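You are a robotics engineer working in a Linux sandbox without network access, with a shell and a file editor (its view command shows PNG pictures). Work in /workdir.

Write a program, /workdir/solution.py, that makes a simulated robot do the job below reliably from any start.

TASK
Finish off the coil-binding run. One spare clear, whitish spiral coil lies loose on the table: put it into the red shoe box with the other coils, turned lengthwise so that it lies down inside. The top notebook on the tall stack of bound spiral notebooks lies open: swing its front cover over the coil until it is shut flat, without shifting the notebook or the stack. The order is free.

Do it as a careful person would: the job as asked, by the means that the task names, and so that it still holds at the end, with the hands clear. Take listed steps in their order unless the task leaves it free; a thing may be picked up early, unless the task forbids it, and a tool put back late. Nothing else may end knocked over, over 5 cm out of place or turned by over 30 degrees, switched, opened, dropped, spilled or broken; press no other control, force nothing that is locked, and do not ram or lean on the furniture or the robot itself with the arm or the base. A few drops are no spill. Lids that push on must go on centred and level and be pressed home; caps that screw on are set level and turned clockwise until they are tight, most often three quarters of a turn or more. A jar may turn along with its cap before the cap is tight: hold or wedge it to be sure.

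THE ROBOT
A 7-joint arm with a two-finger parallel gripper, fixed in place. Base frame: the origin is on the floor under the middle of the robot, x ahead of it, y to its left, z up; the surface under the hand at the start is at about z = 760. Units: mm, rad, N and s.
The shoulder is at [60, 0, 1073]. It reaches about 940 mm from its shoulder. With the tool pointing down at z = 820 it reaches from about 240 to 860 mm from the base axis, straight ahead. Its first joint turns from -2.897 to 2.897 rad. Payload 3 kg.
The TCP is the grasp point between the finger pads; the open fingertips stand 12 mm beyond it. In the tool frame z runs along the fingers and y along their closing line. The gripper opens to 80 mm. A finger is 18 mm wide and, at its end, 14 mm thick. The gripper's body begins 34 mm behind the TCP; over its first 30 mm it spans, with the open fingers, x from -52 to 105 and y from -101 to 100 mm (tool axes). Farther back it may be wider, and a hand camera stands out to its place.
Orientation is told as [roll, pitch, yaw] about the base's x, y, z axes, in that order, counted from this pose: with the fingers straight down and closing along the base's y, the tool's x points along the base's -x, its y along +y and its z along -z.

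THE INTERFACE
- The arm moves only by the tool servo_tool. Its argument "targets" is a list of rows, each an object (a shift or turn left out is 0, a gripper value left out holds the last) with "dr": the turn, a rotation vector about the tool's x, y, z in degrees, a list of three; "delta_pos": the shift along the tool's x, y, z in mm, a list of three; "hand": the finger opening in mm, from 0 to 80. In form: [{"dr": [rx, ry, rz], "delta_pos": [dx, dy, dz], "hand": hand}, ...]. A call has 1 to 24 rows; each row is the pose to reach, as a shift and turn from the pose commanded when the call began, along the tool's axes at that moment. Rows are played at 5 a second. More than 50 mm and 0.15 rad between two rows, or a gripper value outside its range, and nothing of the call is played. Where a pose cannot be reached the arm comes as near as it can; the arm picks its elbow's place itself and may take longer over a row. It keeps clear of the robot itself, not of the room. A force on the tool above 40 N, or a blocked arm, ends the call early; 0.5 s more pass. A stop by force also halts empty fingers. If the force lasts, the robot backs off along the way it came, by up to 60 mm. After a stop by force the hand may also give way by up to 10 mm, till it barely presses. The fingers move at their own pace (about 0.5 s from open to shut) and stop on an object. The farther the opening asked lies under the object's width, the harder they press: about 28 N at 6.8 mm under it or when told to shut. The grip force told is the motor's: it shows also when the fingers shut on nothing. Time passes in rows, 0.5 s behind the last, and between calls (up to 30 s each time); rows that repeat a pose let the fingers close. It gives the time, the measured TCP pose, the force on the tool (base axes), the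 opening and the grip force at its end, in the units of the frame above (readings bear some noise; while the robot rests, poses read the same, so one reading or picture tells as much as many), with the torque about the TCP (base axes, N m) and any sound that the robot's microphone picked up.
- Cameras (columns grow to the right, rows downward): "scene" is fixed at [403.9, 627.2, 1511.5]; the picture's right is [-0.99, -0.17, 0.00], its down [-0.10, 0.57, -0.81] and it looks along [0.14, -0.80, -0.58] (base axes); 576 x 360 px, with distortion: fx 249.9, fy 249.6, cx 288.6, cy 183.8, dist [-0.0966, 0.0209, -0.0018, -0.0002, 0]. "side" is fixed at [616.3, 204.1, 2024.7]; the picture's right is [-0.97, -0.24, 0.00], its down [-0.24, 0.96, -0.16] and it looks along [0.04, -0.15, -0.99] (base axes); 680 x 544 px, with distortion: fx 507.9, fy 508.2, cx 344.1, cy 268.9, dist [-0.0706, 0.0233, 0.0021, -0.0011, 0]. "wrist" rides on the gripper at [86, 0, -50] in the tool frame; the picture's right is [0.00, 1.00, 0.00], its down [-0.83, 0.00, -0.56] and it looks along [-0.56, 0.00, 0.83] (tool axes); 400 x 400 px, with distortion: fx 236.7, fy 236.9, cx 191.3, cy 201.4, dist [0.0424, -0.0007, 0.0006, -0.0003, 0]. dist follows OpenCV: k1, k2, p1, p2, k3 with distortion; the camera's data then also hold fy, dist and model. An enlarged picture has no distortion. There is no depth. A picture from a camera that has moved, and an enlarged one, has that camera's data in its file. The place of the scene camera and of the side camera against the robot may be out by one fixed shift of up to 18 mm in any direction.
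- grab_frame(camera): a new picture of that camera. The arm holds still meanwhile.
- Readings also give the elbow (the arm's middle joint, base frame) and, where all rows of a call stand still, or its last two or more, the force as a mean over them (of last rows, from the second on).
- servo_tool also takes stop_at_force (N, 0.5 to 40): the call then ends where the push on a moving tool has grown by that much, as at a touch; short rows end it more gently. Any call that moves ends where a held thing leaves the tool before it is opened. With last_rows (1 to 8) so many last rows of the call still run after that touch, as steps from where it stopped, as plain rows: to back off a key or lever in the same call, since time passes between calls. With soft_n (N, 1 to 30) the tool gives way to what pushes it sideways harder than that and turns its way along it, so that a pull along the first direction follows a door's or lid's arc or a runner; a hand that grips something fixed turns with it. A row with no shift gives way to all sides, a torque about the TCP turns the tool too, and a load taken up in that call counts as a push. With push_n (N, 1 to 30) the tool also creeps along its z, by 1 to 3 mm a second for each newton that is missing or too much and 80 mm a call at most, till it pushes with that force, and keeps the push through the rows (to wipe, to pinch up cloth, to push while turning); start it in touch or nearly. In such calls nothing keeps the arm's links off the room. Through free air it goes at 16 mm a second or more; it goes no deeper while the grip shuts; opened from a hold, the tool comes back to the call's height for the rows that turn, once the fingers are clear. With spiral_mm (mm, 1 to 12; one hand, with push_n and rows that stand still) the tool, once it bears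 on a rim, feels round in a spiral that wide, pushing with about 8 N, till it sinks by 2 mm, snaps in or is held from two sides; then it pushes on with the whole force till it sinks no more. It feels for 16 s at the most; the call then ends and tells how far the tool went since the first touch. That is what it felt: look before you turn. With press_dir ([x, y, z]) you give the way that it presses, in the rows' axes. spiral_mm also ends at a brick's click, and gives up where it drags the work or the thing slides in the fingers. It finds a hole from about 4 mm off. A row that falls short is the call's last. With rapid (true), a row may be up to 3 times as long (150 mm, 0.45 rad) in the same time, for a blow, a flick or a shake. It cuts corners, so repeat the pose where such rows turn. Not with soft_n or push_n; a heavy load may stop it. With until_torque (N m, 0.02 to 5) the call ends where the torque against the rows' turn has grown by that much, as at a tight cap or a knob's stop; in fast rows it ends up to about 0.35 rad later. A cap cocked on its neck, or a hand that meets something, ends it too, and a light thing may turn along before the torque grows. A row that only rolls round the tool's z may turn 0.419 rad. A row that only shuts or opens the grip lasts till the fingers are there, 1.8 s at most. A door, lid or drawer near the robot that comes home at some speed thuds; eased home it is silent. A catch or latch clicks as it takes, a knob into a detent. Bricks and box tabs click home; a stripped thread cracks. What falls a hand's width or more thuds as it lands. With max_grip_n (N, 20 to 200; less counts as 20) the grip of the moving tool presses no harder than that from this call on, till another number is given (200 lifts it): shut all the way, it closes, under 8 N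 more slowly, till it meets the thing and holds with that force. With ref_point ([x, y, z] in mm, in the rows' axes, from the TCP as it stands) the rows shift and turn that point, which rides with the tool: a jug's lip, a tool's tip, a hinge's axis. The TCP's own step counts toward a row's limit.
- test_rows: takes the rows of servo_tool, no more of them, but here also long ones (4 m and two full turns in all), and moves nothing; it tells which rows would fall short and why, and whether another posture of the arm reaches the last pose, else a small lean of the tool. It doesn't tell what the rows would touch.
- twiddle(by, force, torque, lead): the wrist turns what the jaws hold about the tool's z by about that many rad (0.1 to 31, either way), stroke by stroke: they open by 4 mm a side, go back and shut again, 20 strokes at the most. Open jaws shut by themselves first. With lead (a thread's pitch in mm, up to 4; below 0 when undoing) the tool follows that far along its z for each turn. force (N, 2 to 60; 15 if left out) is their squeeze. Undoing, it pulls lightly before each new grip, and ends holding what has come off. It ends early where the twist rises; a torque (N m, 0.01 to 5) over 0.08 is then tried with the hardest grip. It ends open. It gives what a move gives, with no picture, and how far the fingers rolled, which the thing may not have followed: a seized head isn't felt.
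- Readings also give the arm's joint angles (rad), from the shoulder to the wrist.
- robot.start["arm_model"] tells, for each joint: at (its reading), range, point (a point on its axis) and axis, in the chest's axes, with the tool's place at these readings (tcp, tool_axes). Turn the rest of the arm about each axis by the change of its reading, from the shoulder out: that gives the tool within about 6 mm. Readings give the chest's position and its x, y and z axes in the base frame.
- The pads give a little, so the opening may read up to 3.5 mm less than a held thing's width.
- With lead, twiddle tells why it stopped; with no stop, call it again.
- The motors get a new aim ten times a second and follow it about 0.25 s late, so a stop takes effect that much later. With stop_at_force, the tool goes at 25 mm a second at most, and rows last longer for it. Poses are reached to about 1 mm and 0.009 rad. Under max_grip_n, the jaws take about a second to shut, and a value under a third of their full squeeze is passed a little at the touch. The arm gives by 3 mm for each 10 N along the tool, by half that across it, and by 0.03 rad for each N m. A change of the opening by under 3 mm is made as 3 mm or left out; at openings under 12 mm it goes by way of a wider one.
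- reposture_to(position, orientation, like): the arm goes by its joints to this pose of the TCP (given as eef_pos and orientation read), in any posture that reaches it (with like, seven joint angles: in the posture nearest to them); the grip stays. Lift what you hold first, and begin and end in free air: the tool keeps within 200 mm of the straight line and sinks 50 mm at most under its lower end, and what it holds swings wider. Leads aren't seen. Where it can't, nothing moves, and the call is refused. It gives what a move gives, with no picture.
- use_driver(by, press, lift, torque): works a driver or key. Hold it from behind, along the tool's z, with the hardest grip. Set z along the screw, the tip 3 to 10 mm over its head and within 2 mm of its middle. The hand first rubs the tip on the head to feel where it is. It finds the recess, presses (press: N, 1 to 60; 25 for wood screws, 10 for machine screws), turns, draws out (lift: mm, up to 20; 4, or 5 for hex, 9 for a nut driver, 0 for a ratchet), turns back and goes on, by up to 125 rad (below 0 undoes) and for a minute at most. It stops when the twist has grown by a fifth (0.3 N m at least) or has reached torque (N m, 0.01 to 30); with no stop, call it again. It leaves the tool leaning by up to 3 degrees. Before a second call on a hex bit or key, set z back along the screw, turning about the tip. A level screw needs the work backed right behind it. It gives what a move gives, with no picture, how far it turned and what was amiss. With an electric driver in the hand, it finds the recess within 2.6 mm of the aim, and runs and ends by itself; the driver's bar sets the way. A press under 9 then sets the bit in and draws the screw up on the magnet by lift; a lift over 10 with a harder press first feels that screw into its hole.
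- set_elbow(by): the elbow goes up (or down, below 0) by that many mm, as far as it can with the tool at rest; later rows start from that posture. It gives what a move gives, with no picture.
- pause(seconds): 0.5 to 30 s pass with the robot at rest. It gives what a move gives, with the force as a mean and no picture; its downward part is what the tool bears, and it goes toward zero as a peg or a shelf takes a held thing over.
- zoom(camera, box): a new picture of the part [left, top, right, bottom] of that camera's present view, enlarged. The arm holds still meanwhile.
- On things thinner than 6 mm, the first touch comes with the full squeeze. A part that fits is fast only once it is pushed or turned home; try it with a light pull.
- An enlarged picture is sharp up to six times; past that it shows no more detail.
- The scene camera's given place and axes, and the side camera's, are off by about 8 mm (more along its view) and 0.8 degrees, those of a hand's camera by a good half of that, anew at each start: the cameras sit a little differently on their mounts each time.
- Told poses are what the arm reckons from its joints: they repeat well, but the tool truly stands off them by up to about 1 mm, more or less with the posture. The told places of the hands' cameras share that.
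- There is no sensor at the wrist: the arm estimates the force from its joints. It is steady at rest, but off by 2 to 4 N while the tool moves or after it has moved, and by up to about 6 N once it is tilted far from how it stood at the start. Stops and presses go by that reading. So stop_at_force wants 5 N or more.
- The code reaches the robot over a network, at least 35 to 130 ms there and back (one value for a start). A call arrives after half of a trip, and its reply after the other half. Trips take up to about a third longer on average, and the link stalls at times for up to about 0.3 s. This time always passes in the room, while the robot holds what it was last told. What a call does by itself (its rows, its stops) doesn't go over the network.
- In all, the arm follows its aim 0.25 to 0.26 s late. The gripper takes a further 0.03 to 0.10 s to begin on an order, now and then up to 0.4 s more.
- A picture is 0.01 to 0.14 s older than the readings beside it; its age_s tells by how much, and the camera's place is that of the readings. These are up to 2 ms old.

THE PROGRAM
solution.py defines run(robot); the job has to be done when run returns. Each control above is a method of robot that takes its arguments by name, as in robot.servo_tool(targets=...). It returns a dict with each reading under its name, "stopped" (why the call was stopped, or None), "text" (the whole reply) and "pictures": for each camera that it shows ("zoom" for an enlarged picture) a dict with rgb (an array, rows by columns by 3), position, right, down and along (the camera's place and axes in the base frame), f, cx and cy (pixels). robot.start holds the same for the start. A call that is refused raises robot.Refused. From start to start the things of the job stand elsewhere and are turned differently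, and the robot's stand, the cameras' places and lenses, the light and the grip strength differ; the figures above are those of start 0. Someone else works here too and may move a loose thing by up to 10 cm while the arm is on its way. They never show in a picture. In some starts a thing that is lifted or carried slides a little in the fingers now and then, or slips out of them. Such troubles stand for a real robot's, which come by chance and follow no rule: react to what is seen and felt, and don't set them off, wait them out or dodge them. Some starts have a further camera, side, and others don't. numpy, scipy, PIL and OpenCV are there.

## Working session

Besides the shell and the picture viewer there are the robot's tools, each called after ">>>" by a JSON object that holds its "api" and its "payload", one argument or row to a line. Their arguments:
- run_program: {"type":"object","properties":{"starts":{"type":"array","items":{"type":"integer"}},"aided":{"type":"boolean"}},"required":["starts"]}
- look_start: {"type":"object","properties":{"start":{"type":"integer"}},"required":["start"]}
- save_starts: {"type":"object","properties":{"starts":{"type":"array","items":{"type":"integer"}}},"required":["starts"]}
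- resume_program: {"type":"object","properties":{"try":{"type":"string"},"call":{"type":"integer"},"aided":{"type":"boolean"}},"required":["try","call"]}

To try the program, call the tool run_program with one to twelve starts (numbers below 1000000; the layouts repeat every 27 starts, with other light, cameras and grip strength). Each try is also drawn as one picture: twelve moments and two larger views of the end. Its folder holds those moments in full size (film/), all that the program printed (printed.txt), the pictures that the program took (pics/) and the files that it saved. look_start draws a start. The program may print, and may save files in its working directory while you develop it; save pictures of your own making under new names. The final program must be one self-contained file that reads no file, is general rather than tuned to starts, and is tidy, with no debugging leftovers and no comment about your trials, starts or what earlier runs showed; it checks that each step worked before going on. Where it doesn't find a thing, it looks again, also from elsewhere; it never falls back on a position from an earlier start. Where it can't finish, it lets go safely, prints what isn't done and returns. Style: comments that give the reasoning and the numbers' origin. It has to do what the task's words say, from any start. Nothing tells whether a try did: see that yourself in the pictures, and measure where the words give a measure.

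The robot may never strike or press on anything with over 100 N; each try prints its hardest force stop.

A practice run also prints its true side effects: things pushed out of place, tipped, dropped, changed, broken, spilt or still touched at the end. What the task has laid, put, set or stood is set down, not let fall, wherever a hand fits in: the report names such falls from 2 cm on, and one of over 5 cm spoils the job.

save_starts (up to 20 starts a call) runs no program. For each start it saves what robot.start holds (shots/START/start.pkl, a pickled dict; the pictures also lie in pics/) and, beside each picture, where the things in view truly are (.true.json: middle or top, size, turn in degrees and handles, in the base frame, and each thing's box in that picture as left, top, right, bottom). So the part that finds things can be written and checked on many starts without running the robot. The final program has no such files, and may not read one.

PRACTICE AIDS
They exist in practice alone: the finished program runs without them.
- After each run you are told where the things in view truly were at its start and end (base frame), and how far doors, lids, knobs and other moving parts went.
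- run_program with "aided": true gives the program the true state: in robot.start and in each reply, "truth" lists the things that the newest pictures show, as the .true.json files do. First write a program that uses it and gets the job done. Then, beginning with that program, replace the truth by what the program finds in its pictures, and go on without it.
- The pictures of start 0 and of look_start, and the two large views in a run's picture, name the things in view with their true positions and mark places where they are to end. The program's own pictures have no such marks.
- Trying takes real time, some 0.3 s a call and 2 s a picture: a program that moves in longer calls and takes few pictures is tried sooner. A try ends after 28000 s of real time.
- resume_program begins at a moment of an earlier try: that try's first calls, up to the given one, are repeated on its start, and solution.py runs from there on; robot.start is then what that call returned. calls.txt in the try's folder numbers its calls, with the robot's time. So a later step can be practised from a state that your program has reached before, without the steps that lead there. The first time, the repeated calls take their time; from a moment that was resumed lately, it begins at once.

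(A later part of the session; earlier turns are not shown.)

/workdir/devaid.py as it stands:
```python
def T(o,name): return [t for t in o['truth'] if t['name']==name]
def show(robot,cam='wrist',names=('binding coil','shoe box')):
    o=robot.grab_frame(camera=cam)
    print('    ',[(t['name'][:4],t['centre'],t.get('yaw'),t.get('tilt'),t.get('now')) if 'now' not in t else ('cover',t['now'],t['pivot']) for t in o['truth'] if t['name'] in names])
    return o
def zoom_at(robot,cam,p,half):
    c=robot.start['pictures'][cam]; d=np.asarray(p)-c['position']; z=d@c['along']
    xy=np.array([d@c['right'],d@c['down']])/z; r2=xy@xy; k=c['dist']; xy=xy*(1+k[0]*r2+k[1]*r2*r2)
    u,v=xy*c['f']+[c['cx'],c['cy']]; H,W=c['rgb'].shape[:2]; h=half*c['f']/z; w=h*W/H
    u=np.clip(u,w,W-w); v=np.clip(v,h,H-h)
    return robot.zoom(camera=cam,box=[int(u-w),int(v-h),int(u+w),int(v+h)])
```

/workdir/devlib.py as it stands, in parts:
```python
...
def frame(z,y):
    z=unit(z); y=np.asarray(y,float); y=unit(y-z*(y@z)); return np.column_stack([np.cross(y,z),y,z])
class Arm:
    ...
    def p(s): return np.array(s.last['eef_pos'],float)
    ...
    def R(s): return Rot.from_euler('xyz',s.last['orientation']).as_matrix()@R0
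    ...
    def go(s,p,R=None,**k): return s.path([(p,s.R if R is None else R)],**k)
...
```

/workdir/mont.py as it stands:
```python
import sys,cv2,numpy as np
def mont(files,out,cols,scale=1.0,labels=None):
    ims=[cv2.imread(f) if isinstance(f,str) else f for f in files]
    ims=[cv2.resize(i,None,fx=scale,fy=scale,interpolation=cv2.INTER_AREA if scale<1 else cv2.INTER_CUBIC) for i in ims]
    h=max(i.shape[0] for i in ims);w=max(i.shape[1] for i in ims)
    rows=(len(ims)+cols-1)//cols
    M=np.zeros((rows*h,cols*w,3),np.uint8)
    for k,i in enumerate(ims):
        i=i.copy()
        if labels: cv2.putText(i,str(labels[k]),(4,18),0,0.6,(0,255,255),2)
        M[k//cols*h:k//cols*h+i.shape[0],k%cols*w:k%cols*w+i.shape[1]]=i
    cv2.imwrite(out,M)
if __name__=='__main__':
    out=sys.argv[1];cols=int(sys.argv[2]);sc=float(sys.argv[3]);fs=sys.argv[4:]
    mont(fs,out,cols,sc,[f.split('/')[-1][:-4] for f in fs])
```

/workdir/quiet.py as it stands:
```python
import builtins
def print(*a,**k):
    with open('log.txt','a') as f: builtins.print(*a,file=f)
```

View /workdir/v/a.png

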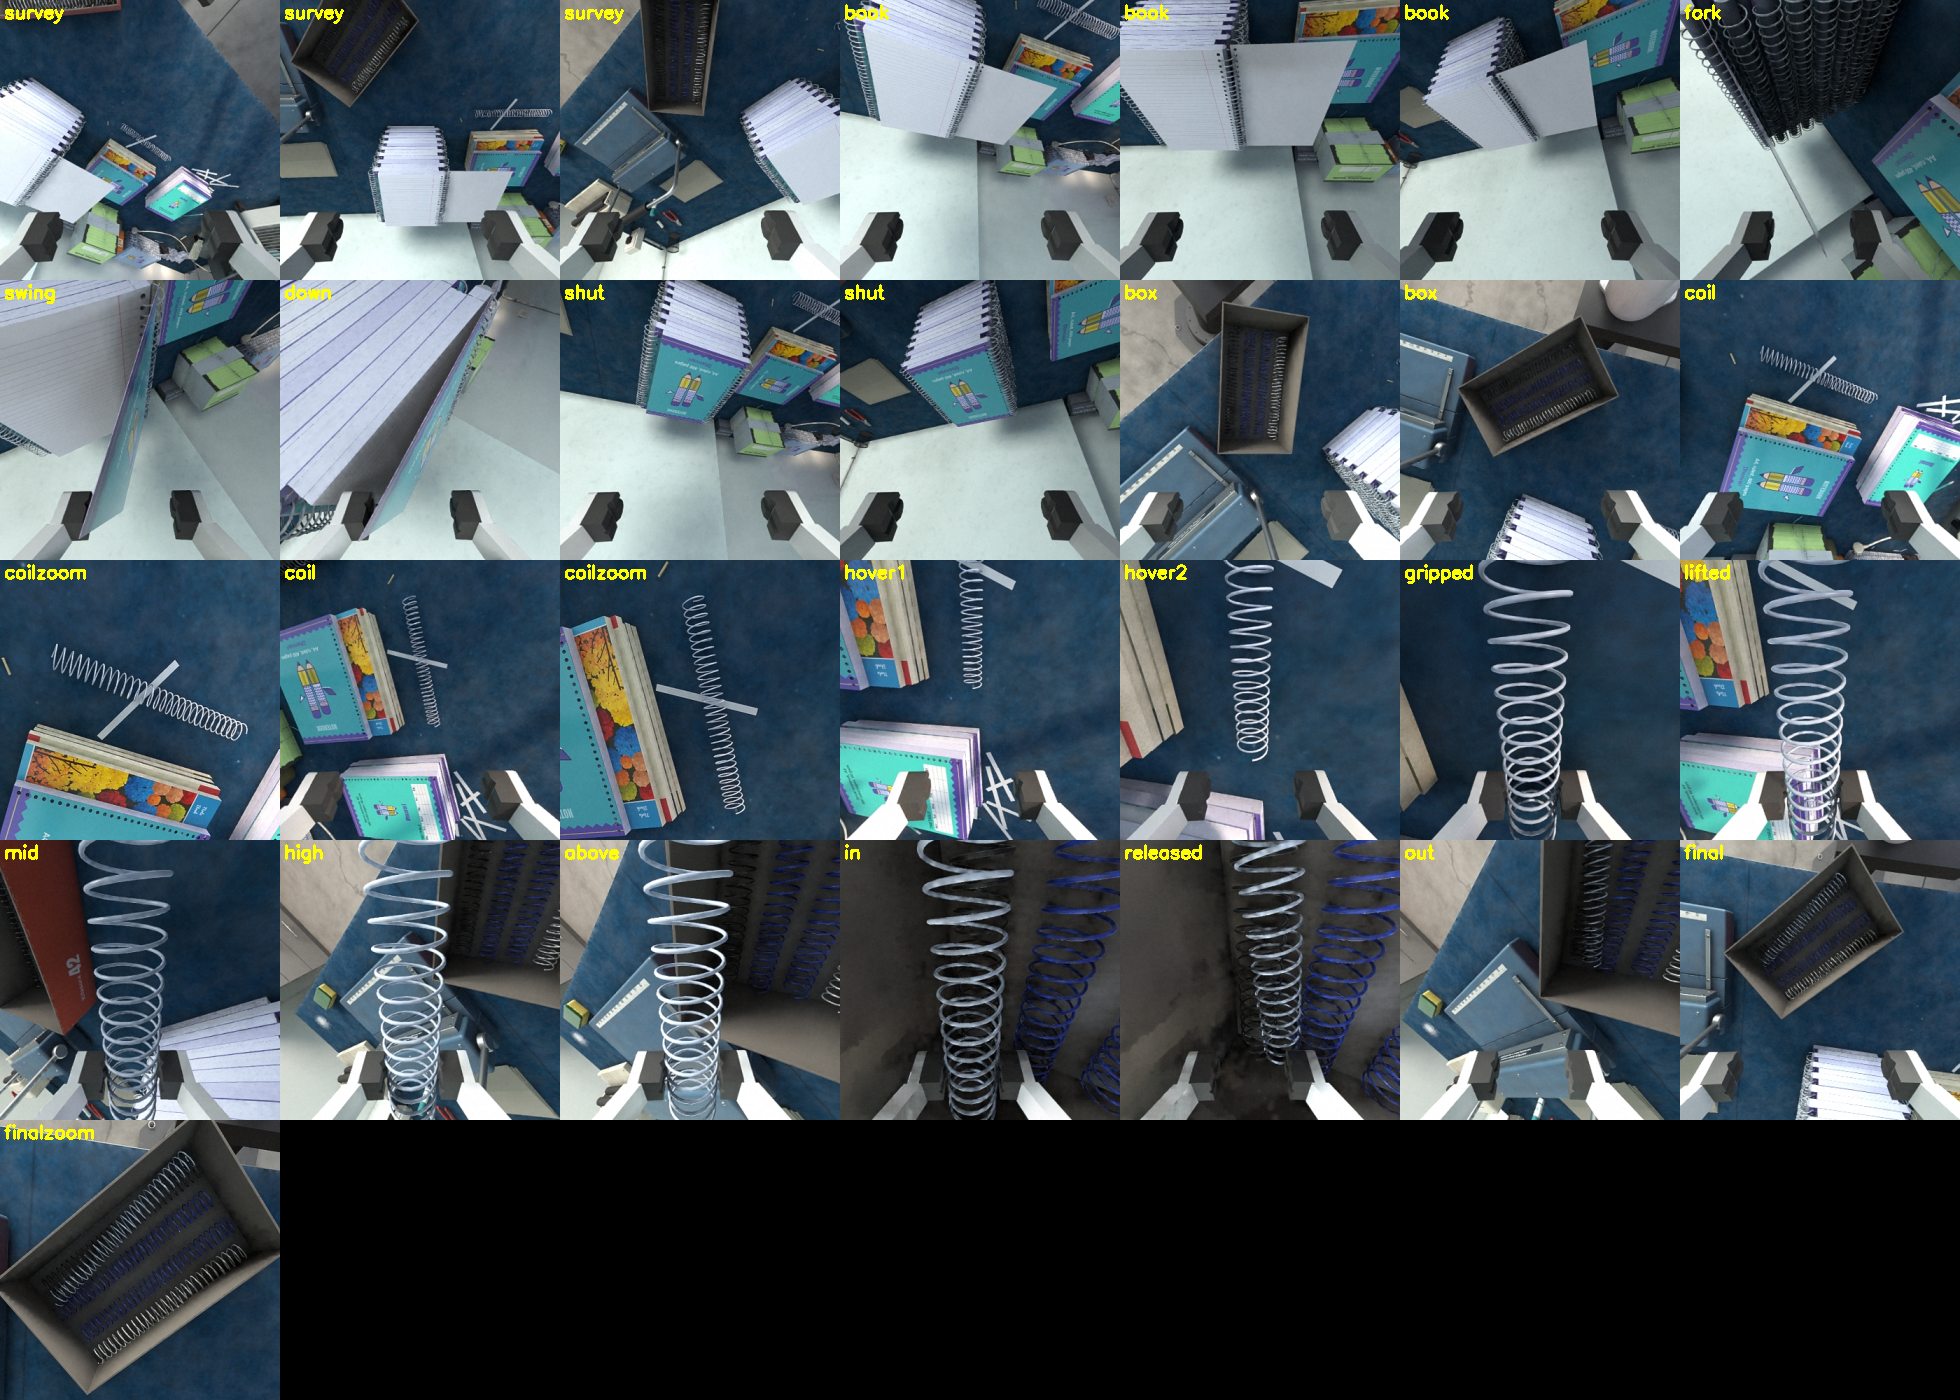

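```bash
cd /workdir; cat > e6.py <<'E'
Z=np.array([0,0,1.])
def hdir(a): return np.array([np.cos(a),np.sin(a),0])
def run(robot):
    a=Arm(robot); b=T(robot.start,'shoe box')[0]
    a.go([450,-100,1100],hand=30)
    for sg in (1,-1):
      for rho,s,e in ((24,30,65),(24,35,65),(24,38,65),(24,41,65),(24,44,65),(24,48,65),(20,41,65),(20,45,65),(20,49,65),(20,53,65),(27,35,65),(27,38,65),(24,36,54),(24,36,51),(24,36,48),(24,36,44)):
        o=robot.grab_frame(camera='side'); b=(T(o,'shoe box') or [b])[0]
        B=np.array(b['centre']); d=hdir(np.radians(b['yaw']+90)); d*=-np.sign(d[0]); n=np.cross(Z,d)*sg
        r=np.radians(rho); z=-Z*np.cos(r)+n*np.sin(r); R=frame(z,np.cross(z,d))
        P=B-d*(154.5-e)+n*(89.5-s); P[2]=805; P=P-z*9
        a.go(np.r_[P[:2],930],R); a.go(np.r_[P[:2],890],R)
        a.go(P-Z*12,stop_at_force=6)
        o=robot.grab_frame(camera='side'); b2=(T(o,'shoe box') or [b])[0]
        exp=872-(43+s*np.sin(r))/np.cos(r)
        builtins.print(sg,'inside y',np.sign(-n@R[:,1]),rho,s,e,'held z',round((a.p+9*z)[2],1),'exp',round(exp,1),'box d,n',np.round([(np.array(b2['centre'])-B)@d,(np.array(b2['centre'])-B)@n],1),b2['yaw']-b['yaw'])
        a.go(np.r_[a.p[:2],930])
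E
cat quiet.py devlib.py devaid.py e6.py > solution.py
```

```text
(no output)
```

>>> {"api": "run_program", "payload": {
  "starts": [1],
  "aided": true
}}

```text
start 1: the program ran to its end; ended at 217 s after 193 calls; force stops 0; side effects: none; picture: runs/009_start1/film.png
truly, at the start (base frame, mm): binding coil middle [635.0, 238.0, 775.0], turned -1.0 degrees; shoe box middle [413.0, -150.0, 816.0], turned -76.0 degrees; notebook cover middle [853.0, 58.0, 1012.0], turned to 180.0 degrees (shut 0.0, open 180.0)
truly, at the end (base frame, mm): binding coil middle [635.0, 238.0, 775.0], turned -1.0 degrees; shoe box middle [416.0, -135.0, 816.0], turned -72.0 degrees; notebook cover middle [853.0, 58.0, 1012.0], turned to 180.0 degrees (shut 0.0, open 180.0); binding coil middle [397.0, -68.0, 778.0], turned -71.0 degrees; binding coil middle [403.0, -105.0, 778.0], turned -72.0 degrees; binding coil middle [424.0, -152.0, 778.0], turned -72.0 degrees; binding coil middle [430.0, -197.0, 778.0], turned -73.0 degrees; spiral notebook middle [839.0, -140.0, 885.0], turned -91.0 degrees; spiral notebook middle [842.0, -143.0, 919.0], turned -91.0 degrees; spiral notebook middle [844.0, -143.0, 952.0], turned -91.0 degrees; spiral notebook middle [837.0, -139.0, 852.0], turned -91.0 degrees; paper offcut middle [650.0, 217.0, 760.0], its own corners [[719.0, 189.0, 760.0], [585.0, 253.0, 760.0], [581.0, 244.0, 760.0], [714.0, 180.0, 760.0]], 100% lying open; spiral notebook middle [834.0, -139.0, 818.0], turned -91.0 degrees; spiral notebook middle [847.0, -147.0, 986.0], turned -91.0 degrees; spiral notebook middle [840.0, -176.0, 902.0], turned 89.0 degrees; spiral notebook middle [837.0, -173.0, 869.0], turned 89.0 degrees
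truly, parts that move: notebook cover turns from 0 (shut) to 180 (open) degrees: 180 at the start, 180 to 180 on the way, 180 at the end
1 inside y 1.0 24 30 65 held z 811.0 exp 811.6 box d,n [0. 0.] 0.0
1 inside y 1.0 24 35 65 held z 807.9 exp 809.3 box d,n [0. 0.] 0.0
1 inside y 1.0 24 38 65 held z 807.4 exp 808.0 box d,n [0. 0.] 0.0
1 inside y 1.0 24 41 65 held z 809.3 exp 806.7 box d,n [-0.2 -1. ] 0.0
1 inside y 1.0 24 44 65 held z 818.6 exp 805.3 box d,n [-1.7 -2.7] 1.0
1 inside y 1.0 24 48 65 held z 822.0 exp 803.6 box d,n [-0.5 -1.9] 1.0
1 inside y 1.0 20 41 65 held z 810.3 exp 811.3 box d,n [0. 0.] 0.0
1 inside y 1.0 20 45 65 held z 809.6 exp 809.9 box d,n [0. 0.] 0.0
1 inside y 1.0 20 49 65 held z 810.2 exp 808.4 box d,n [-0.3 -1. ] 0.0
1 inside y 1.0 20 53 65 held z 809.9 exp 806.9 box d,n [-2.1 -3.6] 2.0
1 inside y 1.0 27 35 65 held z 811.6 exp 805.9 box d,n [-0.6 -1.9] 0.0
1 inside y 1.0 27 38 65 held z 820.3 exp 804.4 box d,n [-0.3 -1. ] 0.0
1 inside y 1.0 24 36 54 held z 808.1 exp 808.9 box d,n [0. 0.] 0.0
1 inside y 1.0 24 36 51 held z 827.9 exp 808.9 box d,n [0. 0.] 0.0
1 inside y 1.0 24 36 48 held z 827.9 exp 808.9 box d,n [0. 0.] 0.0
1 inside y 1.0 24 36 44 held z 827.9 exp 808.9 box d,n [0. 0.] 0.0
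-1 inside y -1.0 24 30 65 held z 810.8 exp 811.6 box d,n [0. 0.] 0.0
-1 inside y -1.0 24 35 65 held z 808.3 exp 809.3 box d,n [-1.  -0.3] 0.0
-1 inside y -1.0 24 38 65 held z 806.4 exp 808.0 box d,n [0. 0.] 0.0
-1 inside y -1.0 24 41 65 held z 805.5 exp 806.7 box d,n [0. 0.] 0.0
-1 inside y -1.0 24 44 65 held z 804.2 exp 805.3 box d,n [0. 0.] 0.0
-1 inside y -1.0 24 48 65 held z 802.4 exp 803.6 box d,n [0. 0.] 0.0
-1 inside y -1.0 20 41 65 held z 809.8 exp 811.3 box d,n [0. 0.] 0.0
-1 inside y -1.0 20 45 65 held z 808.9 exp 809.9 box d,n [0. 0.] 0.0
-1 inside y -1.0 20 49 65 held z 807.1 exp 808.4 box d,n [0. 0.] 0.0
-1 inside y -1.0 20 53 65 held z 805.2 exp 806.9 box d,n [0. 0.] 0.0
-1 inside y -1.0 27 35 65 held z 807.9 exp 805.9 box d,n [0. 0.] 0.0
-1 inside y -1.0 27 38 65 held z 806.1 exp 804.4 box d,n [0. 0.] 0.0
-1 inside y -1.0 24 36 54 held z 807.4 exp 808.9 box d,n [0. 0.] 0.0
-1 inside y -1.0 24 36 51 held z 827.8 exp 808.9 box d,n [0. 0.] 0.0
-1 inside y -1.0 24 36 48 held z 827.9 exp 808.9 box d,n [0. 0.] 0.0
-1 inside y -1.0 24 36 44 held z 828.0 exp 808.9 box d,n [0. 0.] 0.0
```

```bash
cd /workdir; mkdir -p src; cat > src/a_head.py <<'E'
"""Shut the open notebook on the tall stack, then lay the loose coil in the shoe box.

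Everything is measured with the wrist camera. Lengths are in mm, in the base frame.
"""
import itertools

import cv2
import numpy as np
from scipy import ndimage, optimize
from scipy.spatial.transform import Rotation

E
cat > src/b_geom.py <<'E'
UP = np.array([0.0, 0.0, 1.0])


def unit(v):
    v = np.asarray(v, float)
    return v / np.linalg.norm(v)


def turn(axis, angle):
    return Rotation.from_rotvec(unit(axis) * angle).as_matrix()


def heading(angle):
    return np.array([np.cos(angle), np.sin(angle), 0.0])


def angle_of(v):
    return np.arctan2(v[1], v[0])


def wrap(angle):
    return (angle + np.pi) % (2 * np.pi) - np.pi


def at_height(p, z):
    return np.array([p[0], p[1], z])


def tool_axes(z, y):
    """Tool axes (as columns) with the fingers along z, closing as nearly along y as can be."""
    z = unit(z)
    y = unit(y - z * (y @ z))
    return np.column_stack([np.cross(y, z), y, z])


E
cat > src/c_view.py <<'E'
class View:
    """One picture with its camera. `mount` is the camera's true turn and shift against the
    told ones, in its own axes; all wrist pictures of a run share it."""

    def __init__(self, picture, mount, hidden=()):
        self.rgb = np.ascontiguousarray(picture["rgb"])
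        self.told_axes = np.column_stack([picture[k] for k in ("right", "down", "along")])
        self.told_place = np.array(picture["position"], float)
        self.focal = np.array([picture["f"], picture.get("fy", picture["f"])], float)
        self.centre = np.array([picture["cx"], picture["cy"]], float)
        self.dist = np.array(picture.get("dist", np.zeros(5)), float)
        self.mount = mount
        self.free = np.ones(self.rgb.shape[:2], np.float32)
        for corners in hidden:
            pixels = self.project(corners)
            outline = cv2.convexHull(np.nan_to_num(pixels[~np.isnan(pixels[:, 0])]).astype(np.int32))
            if outline is not None:
                cv2.fillConvexPoly(self.free, outline, 0)

    def pose(self, mount=None):
        mount = self.mount if mount is None else mount
        return (self.told_place + self.told_axes @ mount[3:],
                self.told_axes @ Rotation.from_rotvec(mount[:3]).as_matrix())

    def project(self, points):
        """Pixels of base-frame points; NaN for those behind or far beside the camera."""
        place, axes = self.pose()
        local = (points - place) @ axes
        depth = np.where(local[..., 2] > 10, local[..., 2], np.nan)
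        x, y = local[..., 0] / depth, local[..., 1] / depth
        r2 = x * x + y * y
        r2 = np.where(r2 < 4, r2, np.nan)
        k1, k2, p1, p2, k3 = self.dist
        gain = 1 + r2 * (k1 + r2 * (k2 + r2 * k3))
        bent = np.stack([x * gain + 2 * p1 * x * y + p2 * (r2 + 2 * x * x),
                         y * gain + 2 * p2 * x * y + p1 * (r2 + 2 * y * y)], -1)
        return bent * self.focal + self.centre

    def sights(self, pixels):
        """Unit lines of sight of pixels, in the camera's axes."""
        plain = ((pixels - self.centre) / self.focal).reshape(-1, 1, 2)
        flat = cv2.undistortPoints(plain, np.eye(3), self.dist)[:, 0]
        lines = np.column_stack([flat, np.ones(len(flat))])
        return lines / np.linalg.norm(lines, axis=1, keepdims=True)

    def sample(self, image, points):
        """An image's values at a 2-D array of base-frame points, and where those are in view."""
        pixels = np.nan_to_num(self.project(points), nan=-9).astype(np.float32)
        values = cv2.remap(image, pixels, None, cv2.INTER_LINEAR)
        return values, cv2.remap(self.free, pixels, None, cv2.INTER_LINEAR) > 0.99


def finger_hulls(place, axes, gap):
    """Corners of two hulls that hold the fingers with 3 mm to spare."""
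    hulls = []
    for side in (-1, 1):
        corners = [(x, side * (gap / 2 + y), z) for x in (-13, 13)
                   for y, z in ((-3, 15), (17, 15), (-3, -12), (34, -36), (8, -36))]
        hulls.append(place + np.array(corners) @ axes.T)
    return hulls


def landmarks(view):
    """Lines of sight and descriptors of a picture's distinct spots."""
    grey = cv2.createCLAHE(2.0, (4, 4)).apply(cv2.cvtColor(view.rgb, cv2.COLOR_RGB2GRAY))
    free = cv2.erode(view.free, np.ones((9, 9))).astype(np.uint8)
    finder = cv2.SIFT_create(1200, contrastThreshold=0.015, enable_precise_upscale=True)
    spots, descriptors = finder.detectAndCompute(grey, free)
    if len(spots) < 2:
        return np.zeros((0, 3)), np.zeros((0, 128), np.float32)
    descriptors = np.sqrt(descriptors / descriptors.sum(1, keepdims=True))
    return view.sights(np.array([s.pt for s in spots])), descriptors


def calibrate(views, mount):
    """Refine the camera's mount in place, so that the lines of sight of spots seen in two
    pictures meet. Returns the meeting points."""
    marks = [landmarks(v) for v in views]
    index, sight = [], []
    for i, j in itertools.combinations(range(len(views)), 2):
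        if np.linalg.norm(views[i].told_place - views[j].told_place) < 60 or not len(marks[j][0]):
            continue
        for best, second in cv2.BFMatcher().knnMatch(marks[i][1], marks[j][1], k=2):
            if best.distance < 0.8 * second.distance:
                index.append((i, j))
                sight.append((marks[i][0][best.queryIdx], marks[j][0][best.trainIdx]))
    if len(index) < 50:
        return np.zeros((0, 3))
    index, sight = np.array(index), np.array(sight)

    def meet(trial):
        poses = [v.pose(trial) for v in views]
        places = np.array([p[0] for p in poses])[index]
        lines = np.einsum("nkij,nkj->nki", np.array([p[1] for p in poses])[index], sight)
        a, b, base = lines[:, 0], lines[:, 1], places[:, 1] - places[:, 0]
        normal = np.cross(a, b)
        reach = np.sum(np.cross(base, b) * normal, 1) / np.sum(normal * normal, 1)
        spread = np.hypot(np.linalg.norm(np.cross(base, a), axis=1),
                          np.linalg.norm(np.cross(base, b), axis=1))
        miss = np.sum(base * normal, 1) / spread * views[0].focal[0]  # in pixels
        return miss, reach, places[:, 0] + a * reach[:, None]

    likely = np.repeat([0.008, 4.5], 3)  # the mount's stated error, rad and mm
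    for gate, noise in ((8, 1.5), (2.5, 0.5), (1.2, 0.3)):
        miss, reach, _ = meet(mount)
        good = (np.abs(miss) < gate) & (reach > 150) & (reach < 1500)
        fit = optimize.least_squares(
            lambda m: np.r_[meet(m * likely)[0][good] / noise, 2 * m], mount / likely, loss="soft_l1")
        mount[:] = fit.x * likely
    miss, reach, points = meet(mount)
    return points[(np.abs(miss) < 0.7) & (reach > 150) & (reach < 1500)]


E
cat > off.py <<'E'
import pickle,glob,time,sys
src=''.join(open(f).read() for f in sorted(glob.glob('/workdir/src/*.py')))
exec(compile(src,'src','exec'))
np.set_printoptions(precision=1,suppress=True,linewidth=160)
def load(run):
    L=pickle.load(open(run+'/log.pkl','rb')); mount=np.zeros(6)
    for l in L:
        wr=l['tag'] not in('start_scene','start_side')
        l['v']=View(l['pic'],mount if wr else np.zeros(6),finger_hulls(l['p'],l['R'],l['gap']) if wr else ())
    return L,mount
def vs(L,*tags): return [l['v'] for l in L if l['tag'] in tags]
def truth(L,name,tag=None):
    for l in L:
        if tag and l['tag']!=tag: continue
        for t in l['truth']:
            if t['name']==name: return t
RUNS=sorted(glob.glob('/workdir/runs/*/log.pkl')); RUNS=[r[:-8] for r in RUNS]
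E
cat > t1.py <<'E'
from off import *
for r in RUNS:
    L,m=load(r); s=r.split('/')[-1]
    for tags in (('start_wrist','survey','book'),('survey','book','box','coil','shut'),('box','coil','hover1','final','out')):
        t=time.time(); m[:]=0; P=calibrate(vs(L,*tags),m)
        z=P[(abs(P[:,2]-760)<15),2]
        print(s,np.round(np.degrees(m[:3]),2).tolist(),m[3:],len(P),'table',np.median(z).round(1),len(z),round(time.time()-t,1))
E
python3 t1.py
```

```text
007_start0 [-0.37, 0.03, 0.0] [6.5 1.1 4.1] 1084 table 762.2 374 0.7
007_start0 [-0.33, 0.05, 0.01] [6.4 1.8 3.9] 2451 table 761.3 909 1.4
007_start0 [-0.22, 0.01, 0.05] [6.6 2.3 3.9] 761 table 761.1 418 0.7
007_start12 [0.43, -0.16, 0.14] [ 2.9  3.6 -4.3] 812 table 757.8 317 0.7
007_start12 [0.39, -0.07, 0.12] [ 2.2  4.3 -5.9] 2111 table 760.2 518 1.6
007_start12 [0.31, -0.14, 0.11] [ 2.7  3.8 -4. ] 614 table 758.9 158 0.7
008_start1 [-0.2, -0.33, 0.16] [  0.3   0.4 -10. ] 894 table 761.8 305 0.7
008_start1 [-0.13, -0.31, 0.16] [-0.2  0.6 -9.6] 2279 table 760.8 819 1.6
008_start1 [-0.05, -0.32, 0.19] [-0.3  1.2 -9.3] 686 table 760.8 366 0.8
008_start10 [-0.22, 0.29, -0.23] [1.1 0.3 1.4] 1072 table 761.4 346 0.9
008_start10 [-0.21, 0.26, -0.29] [ 1.8 -0.4  1.5] 3186 table 760.9 840 1.7
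008_start10 [-0.02, 0.23, -0.23] [2.  0.8 1.1] 1115 table 761.9 303 0.8
008_start19 [-0.35, 0.11, -0.41] [ 0.2 -2.4  3.1] 769 table 761.1 202 0.7
008_start19 [-0.5, 0.14, -0.23] [-1.8 -3.6  4.5] 1826 table 758.1 472 1.6
008_start19 [-0.4, 0.27, -0.04] [-2.9 -3.2  2.2] 731 table 760.9 286 0.7
008_start2 [0.08, -0.05, 0.49] [ 2.1 -7.1  6.4] 630 table 756.9 133 0.7
008_start2 [0.19, 0.02, 0.47] [ 1.1 -6.   5.9] 1297 table 760.1 396 1.4
008_start2 [0.29, -0.01, 0.54] [ 1.3 -5.1  4.8] 547 table 760.8 307 0.6
008_start3 [-0.02, 0.26, -0.39] [ 3.2 -3.7 -0.5] 673 table 762.0 83 0.6
008_start3 [0.24, 0.33, -0.24] [ 0.2 -0.5 -1.5] 1583 table 760.8 409 1.4
008_start3 [0.17, 0.33, -0.23] [-0.8  1.   0.9] 613 table 755.7 225 0.7
008_start4 [-0.26, 0.02, -0.04] [-0.  -4.5  3.7] 667 table 761.9 219 0.6
008_start4 [-0.25, 0.06, 0.01] [-1.8 -5.4  5.2] 1597 table 759.8 405 1.5
008_start4 [-0.15, 0.03, 0.22] [-2.4 -3.8  4.4] 415 table 760.0 151 0.6
008_start5 [-0.11, 0.01, -0.01] [ 0.6 -1.5 -2.5] 1201 table 757.4 476 0.6
008_start5 [-0.01, 0.05, -0.04] [ 0.1 -0.8 -3.2] 2310 table 760.4 682 1.4
008_start5 [-0.0, 0.05, -0.02] [ 0.3 -1.2 -4.4] 676 table 761.1 304 0.6
008_start7 [-0.35, -0.05, -0.4] [ 3.2 -1.4 -5.8] 1092 table 760.3 249 0.6
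008_start7 [-0.31, 0.03, -0.4] [ 2.4 -1.5 -5.8] 1980 table 760.7 599 1.5
008_start7 [-0.32, -0.08, -0.36] [ 3.4 -2.4 -5.1] 602 table 761.7 309 0.6
```

```bash
cd /workdir; cat > src/d_find.py <<'E'
def paleness(view):
    """The weakest colour channel, 1 for the picture's white: high on paper and wire, low on
    the blue table top and on printed covers."""
    weakest = view.rgb.min(2).astype(np.float32)
    return np.minimum(weakest / max(np.percentile(weakest, 98), 120), 1).astype(np.float32)


def warmth(view):
    """Log of red over blue, whatever the brightness: about -1 on the table top, 0 on card."""
    rgb = view.rgb.astype(np.float32) + 8
    return np.log(rgb[..., 0] / rgb[..., 2])


def plan(middle, half, step, z):
    """A square of points on a level plane: x along the columns, y along the rows."""
    line = np.arange(-half, half + step / 2, step)
    x, y = np.meshgrid(middle[0] + line, middle[1] + line)
    return np.dstack([x, y, np.full_like(x, z)])


def lay_out(views, images, points):
    """Each view's image laid on a plane; NaN where the view does not show it."""
    layers = []
    for view, image in zip(views, images):
        values, seen = view.sample(image, points)
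        layers.append(np.where(seen, values, np.nan))
    return np.array(layers)


def scan(layer, points, rate, turn_step, keep=1):
    """Try a pattern at every place and turn of a plan. `rate(mean)` gives its marks, where
    mean(u0, u1, v0, v1) is the layer's mean over that patch of the pattern (NaN if most of it
    is unseen). Returns the best separate finds as (mark, place, angle of u)."""
    size, step = len(layer), points[0, 1, 0] - points[0, 0, 0]
    seen = ~np.isnan(layer)
    both = np.dstack([np.where(seen, layer, 0), seen]).astype(np.float32)
    best, best_angle = np.full(layer.shape, -9.0, np.float32), np.zeros(layer.shape)
    margin = int(260 / step)
    for degrees in np.arange(0, 180, turn_step):
        spin = cv2.getRotationMatrix2D((size / 2 - 0.5,) * 2, float(degrees), 1)
        padded = cv2.copyMakeBorder(cv2.warpAffine(both, spin, (size, size)), *[margin] * 4, 0)
        sums = cv2.integral(padded, sdepth=cv2.CV_64F)

        def mean(*patch):
            u0, u1, v0, v1 = (int(np.floor(p / step + 1)) + margin for p in patch)
            total = (sums[v1:v1 + size, u1:u1 + size] - sums[v0:v0 + size, u1:u1 + size]
                     - sums[v1:v1 + size, u0:u0 + size] + sums[v0:v0 + size, u0:u0 + size])
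            enough = total[..., 1] > 0.4 * (u1 - u0) * (v1 - v0)
            return np.where(enough, total[..., 0] / np.maximum(total[..., 1], 1e-6), np.nan)

        marks = np.nan_to_num(rate(mean), nan=-9).astype(np.float32)
        marks = cv2.warpAffine(marks, spin, (size, size), borderValue=-9,
                               flags=cv2.INTER_NEAREST | cv2.WARP_INVERSE_MAP)
        best_angle[marks > best] = np.radians(degrees)
        best = np.maximum(best, marks)
    finds = []
    for _ in range(keep):
        spot = np.unravel_index(best.argmax(), best.shape)
        finds.append((float(best[spot]), points[spot], best_angle[spot]))
        best[np.linalg.norm(points - points[spot], axis=2) < 150] = -9
    return finds


class Panel:
    """A level rectangle; `size` runs along u, then v."""

    def __init__(self, middle, angle, size):
        self.middle, self.angle, self.size = np.array(middle, float), float(angle), size
        self.u, self.v = heading(angle), heading(angle + np.pi / 2)

    def sides(self):
        """Each side's outward direction, its distance from the middle and its length."""
        a, b = self.size
        return (self.u, a / 2, b), (self.v, b / 2, a), (-self.u, a / 2, b), (-self.v, b / 2, a)


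def fit_panel(views, images, panel, least_step, reaches=(20, 10, 5, 3), keep_height=False):
    """Fit a panel to the edges where the images fall by at least `least_step` on leaving it.
    Returns it with the share of each side that lies on such an edge (NaN if unseen)."""
    for reach in reaches:
        offsets = np.arange(-reach - 2, reach + 2.1, 0.5)
        found, side_of, eye, tried = [], [], [], np.zeros(4)
        for view, image in zip(views, images):
            for side, (out, distance, length) in enumerate(panel.sides()):
                along = np.arange(8 - length / 2, length / 2 - 7, 5.0)
                edge = panel.middle + out * distance + along[:, None] * np.cross(UP, out)
                values, seen = view.sample(image, edge[:, None] + offsets[:, None] * out)
                smooth = ndimage.gaussian_filter(values, (0.7, 1.5))
                fall = np.where(seen[:, :-8] & seen[:, 8:], smooth[:, :-8] - smooth[:, 8:], 0)
                shown = seen[:, len(offsets) // 2 - 4] & seen[:, len(offsets) // 2 + 4]
                clear = shown & (fall.max(1) > least_step)
                tried[side] += shown.sum()
                found.append((edge + offsets[4:-4][fall.argmax(1), None] * out)[clear])
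                side_of += [side] * clear.sum()
                eye += [view.pose()[0]] * clear.sum()
        if len(side_of) < 12:
            return panel, np.zeros(4)
        found, side_of, eye = np.concatenate(found), np.array(side_of), np.array(eye)

        def moved(change):
            lift = 0 if keep_height else change[2]
            return Panel(panel.middle + [change[0], change[1], lift], panel.angle + change[3] / 150,
                         panel.size)

        def misses(change):
            trial = moved(change)
            out, distance, _ = (np.array(part)[side_of] for part in zip(*trial.sides()))
            points = eye + (found - eye) * ((trial.middle[2] - eye[:, 2]) / (found - eye)[:, 2])[:, None]
            return np.sum((points - trial.middle) * out, 1) - distance

        fit = optimize.least_squares(lambda c: np.r_[misses(c), 0.02 * c], np.zeros(4),
                                     loss="cauchy", f_scale=reach / 4)
        on_edge = np.bincount(side_of, np.abs(misses(fit.x)) < 2.5, 4)
        panel = moved(fit.x)
    return panel, np.where(tried >= 8, on_edge / np.maximum(tried, 1), np.nan)


LEAF = (200.0, 275.0)  # a notebook leaf, across and along the binding
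LEAF_OFFSET = 113.0    # from the binding's axis to the middle of a leaf
LEAF_DROP = 8.0        # the open cover lies this far under that axis, the shut one as far over it


def guess_notebook(views, table):
    """Places where a raised, level patch as big as two leaves is white from everywhere."""
    images = [paleness(v) for v in views]
    outer, half = LEAF_OFFSET + LEAF[0] / 2, LEAF[1] / 2

    def rate(mean):
        inside = np.min([mean(u0, u0 + 175, v0, v0 + 130) for u0 in (5 - outer, outer - 180)
                         for v0 in (5 - half, half - 135)], 0)
        around = np.array([mean(outer + 8, outer + 40, -half, half),
                           mean(-outer - 40, -outer - 8, -half, half),
                           mean(-outer, outer, half + 8, half + 40),
                           mean(-outer, outer, -half - 40, -half - 8)])
        around = np.where(np.isnan(around), 0.7 * inside, around)
        return inside - around.mean(0) + 0.5 * (inside - mean(-10, 10, -half, half))

    finds = []
    for height in range(150, 360, 25):
        points = plan((150, 0), 1200, 8, table + height)
        finds += scan(np.fmin.reduce(lay_out(views, images, points)), points, rate, 6)
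    return sorted(finds, key=lambda find: -find[0])


E
cat > t2.py <<'E'
from off import *
for r in RUNS:
    L,m=load(r); s=r.split('/')[-1]; t=time.time()
    c=truth(L,'notebook cover')
    F=guess_notebook(vs(L,'start_wrist','survey'),760)
    print(s,[(round(f[0],2),f[1]-c['pivot'],round(np.degrees(f[2]))) for f in F[:2]],round(time.time()-t,1))
    calibrate(vs(L,'survey','book','box','coil','shut'),m)
    V=vs(L,'book'); I=[paleness(v) for v in V]; f=F[0]
    for sg in (1,-1):
        p,q=fit_panel(V,I,Panel(f[1]+sg*heading(f[2])*113,f[2],LEAF),0.08,(30,20,10,5,3))
        print('    ',p.middle-c['centre'],round(np.degrees(p.angle),1),np.round(q*100))
E
python3 t2.py
```

```text
007_start0 [(0.73, array([  3.,  -3., -10.]), 90), (0.73, array([ 35.,  -3., -35.]), 90)] 3.5
     [-1.6 -5.6  1.7] 89.0 [100. 100. 100.  99.]
     [  -3.9 -216.    16.8] 89.0 [100. 100. 100. 100.]
007_start12 [(0.47, array([-20.,  16., -10.]), 36), (0.43, array([-36.,  16., -35.]), 12)] 3.7
     [-8.3 -4.6 -0.7] 44.0 [100.  86.  87.  98.]
     [-199.1 -109.4   15.2] 43.8 [91. 66. 90.  0.]
008_start1 [(0.56, array([ 27.,   7., -35.]), 90), (0.55, array([-13.,   7., -10.]), 90)] 2.9
     [-1.6 -6.4  0.1] 88.9 [100. 100.  92.  97.]
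     [ -32.4 -216.4   15.2] 89.0 [97. 44. 96.  0.]
008_start10 [(0.69, array([ 35.,  -1., -35.]), 90), (0.68, array([  3.,  -9., -10.]), 90)] 2.8
     [-1.9 -7.2  1.6] 89.0 [100. 100.  99.  99.]
     [  -4.6 -217.5   16.4] 89.0 [100.  87. 100.  33.]
008_start19 [(0.58, array([ 19.,  -7., -35.]), 90), (0.58, array([ -5.,  -7., -10.]), 90)] 2.8
     [ 0.1 -6.6 -0.8] 89.0 [100. 100.  93.  83.]
     [ -27.7 -216.6   13.9] 88.9 [97. 22. 96.  0.]
008_start2 [(0.45, array([ 11.,   1., -10.]), 90), (0.43, array([ 51.,   9., -35.]), 90)] 2.8
     [-0.8 -8.5 -0.3] 89.0 [100. 100.  87.  97.]
     [ -29.9 -218.5   15.5] 89.0 [98. 44. 95.  0.]
008_start3 [(0.72, array([ 35.,  -5., -35.]), 90), (0.72, array([  3.,  -5., -10.]), 90)] 2.7
     [-0.5 -8.1 -0.9] 89.0 [100. 100. 100.  70.]
     [  -1.9 -218.5   12.8] 89.1 [100.  99. 100.  71.]
008_start4 [(0.56, array([ 43.,  11., -35.]), 90), (0.54, array([-13.,   3., -10.]), 84)] 2.8
     [-2.2 -6.7 -0.1] 89.1 [100. 100.  81.  97.]
     [  -3.5 -217.6   14.3] 89.0 [100.   1.  99.  20.]
008_start5 [(0.51, array([-51.,  49., -10.]), 12), (0.49, array([-75.,  81.,  15.]), 6)] 2.8
     [-5.9 -6.4  1.4] 44.0 [ 96. 100.  79.  95.]
     [-216.9  -90.6   16. ] 43.8 [82. 34. 84.  0.]
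008_start7 [(0.47, array([ -5.,  -5., -10.]), 90), (0.46, array([ 27.,   3., -35.]), 90)] 2.8
     [-1.5 -9.5  1.1] 89.0 [100. 100.  83.  97.]
     [ -48.8 -219.1   16.3] 88.9 [96. 33. 92.  0.]
```

```bash
cd /workdir; cat > t3.py <<'E'
from off import *
tiles=[]
for r in RUNS:
    L,m=load(r); s=r.split('/')[-1]
    c=truth(L,'notebook cover')
    calibrate(vs(L,'survey','book','box','coil','shut'),m)
    V=vs(L,'book'); I=[paleness(v) for v in V]
    ang=np.radians(89 if c['axis'][0]<-.9 else 44); u=heading(ang); v=heading(ang+np.pi/2); M=np.array(c['pivot'])
    def prof(P,out,z):
        o=np.arange(-20,20,.25); res=[]
        for view,im in zip(V,I):
            val,seen=view.sample(im,at_z(P[:,None]+o[:,None]*out,z)); g=-ndimage.gaussian_filter1d(np.median(val,0),2,order=1); res.append(o[g.argmax()])
        return np.array(res)
    def at_z(P,z): P=P.copy(); P[...,2]=z; return P
    t=np.arange(-100,100,5.)[:,None]; t2=np.arange(40,190,5.)[:,None]
    print(s,'outer',208+prof(M+208*u+t*v,u,1012),'inner',8-prof(M+8*u+t*v,-u,1012),'near',137+prof(M+t2*u+137*v,v,1012),'far',137+prof(M+t2*u-137*v,-v,1012),'page',208+prof(M-208*u+t*v,-u,1028),8-prof(M-8*u+t*v,u,1028))
    if len(tiles)<4:
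        P=plan(M,260,1,1012); tiles.append(V[1].sample(V[1].rgb,P)[0][:,:,::-1].copy())
from mont import mont
mont(tiles,'v/a.png',4)
E
python3 t3.py
```

```text
007_start0 outer [208.5 208.2 207.8] inner [7.5 7.  6.5] near [138. 138. 138.] far [138.5 138.2 138. ] page [203.2 203.5 204.2] [3.  3.  3.2]
007_start12 outer [202.2 203.2 203.8] inner [14.   4.   3.2] near [140.2 139.5 140.2] far [134.  132.8 135. ] page [206.5 205.8 205.8] [7.5 6.8 6. ]
008_start1 outer [206.8 206.2 207.2] inner [19.   6.5  7. ] near [138.2 138.8 139. ] far [138.2 135.5 135. ] page [203.5 203.2 202.2] [4.  4.2 3.2]
008_start10 outer [206.5 206.8 206.8] inner [17.2  5.5 14.5] near [139.  138.5 138.5] far [138.8 138.  138.5] page [204.8 205.2 204.2] [4.5 5.  3.8]
008_start19 outer [206.2 205.5 207.2] inner [18.   5.8  6.5] near [136.5 137.5 138.8] far [141.  135.2 136.8] page [203.5 202.8 201.5] [4.5 3.5 2.2]
008_start2 outer [204.  204.5 205. ] inner [4.  4.2 4.5] near [138.2 137.8 138.5] far [137.5 136.2 136. ] page [205.5 206.2 204.8] [6.2 6.  5.8]
008_start3 outer [204.2 205.2 204.5] inner [16.5  5.   5.8] near [137.8 138.  139.2] far [136.8 135.8 133.8] page [204.5 203.5 201.2] [5.8 5.2 3.8]
008_start4 outer [205.5 206.2 206.8] inner [18.   6.   6.2] near [139.5 139.  140.8] far [136.2 137.5 134. ] page [204.5 204.2 202. ] [5.  4.2 2.2]
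008_start5 outer [204.8 205.2 205.8] inner [4. 5. 4.] near [136.  135.5 136. ] far [140.2 140.2 140.8] page [206.2 206.5 207.2] [6.2 6.  5.5]
008_start7 outer [204.2 204.5 204.2] inner [15.5  3.2 12. ] near [138.  138.2 138.8] far [138.  137.5 137.5] page [207.2 208.  207.2] [7.8 6.8 7. ]
```

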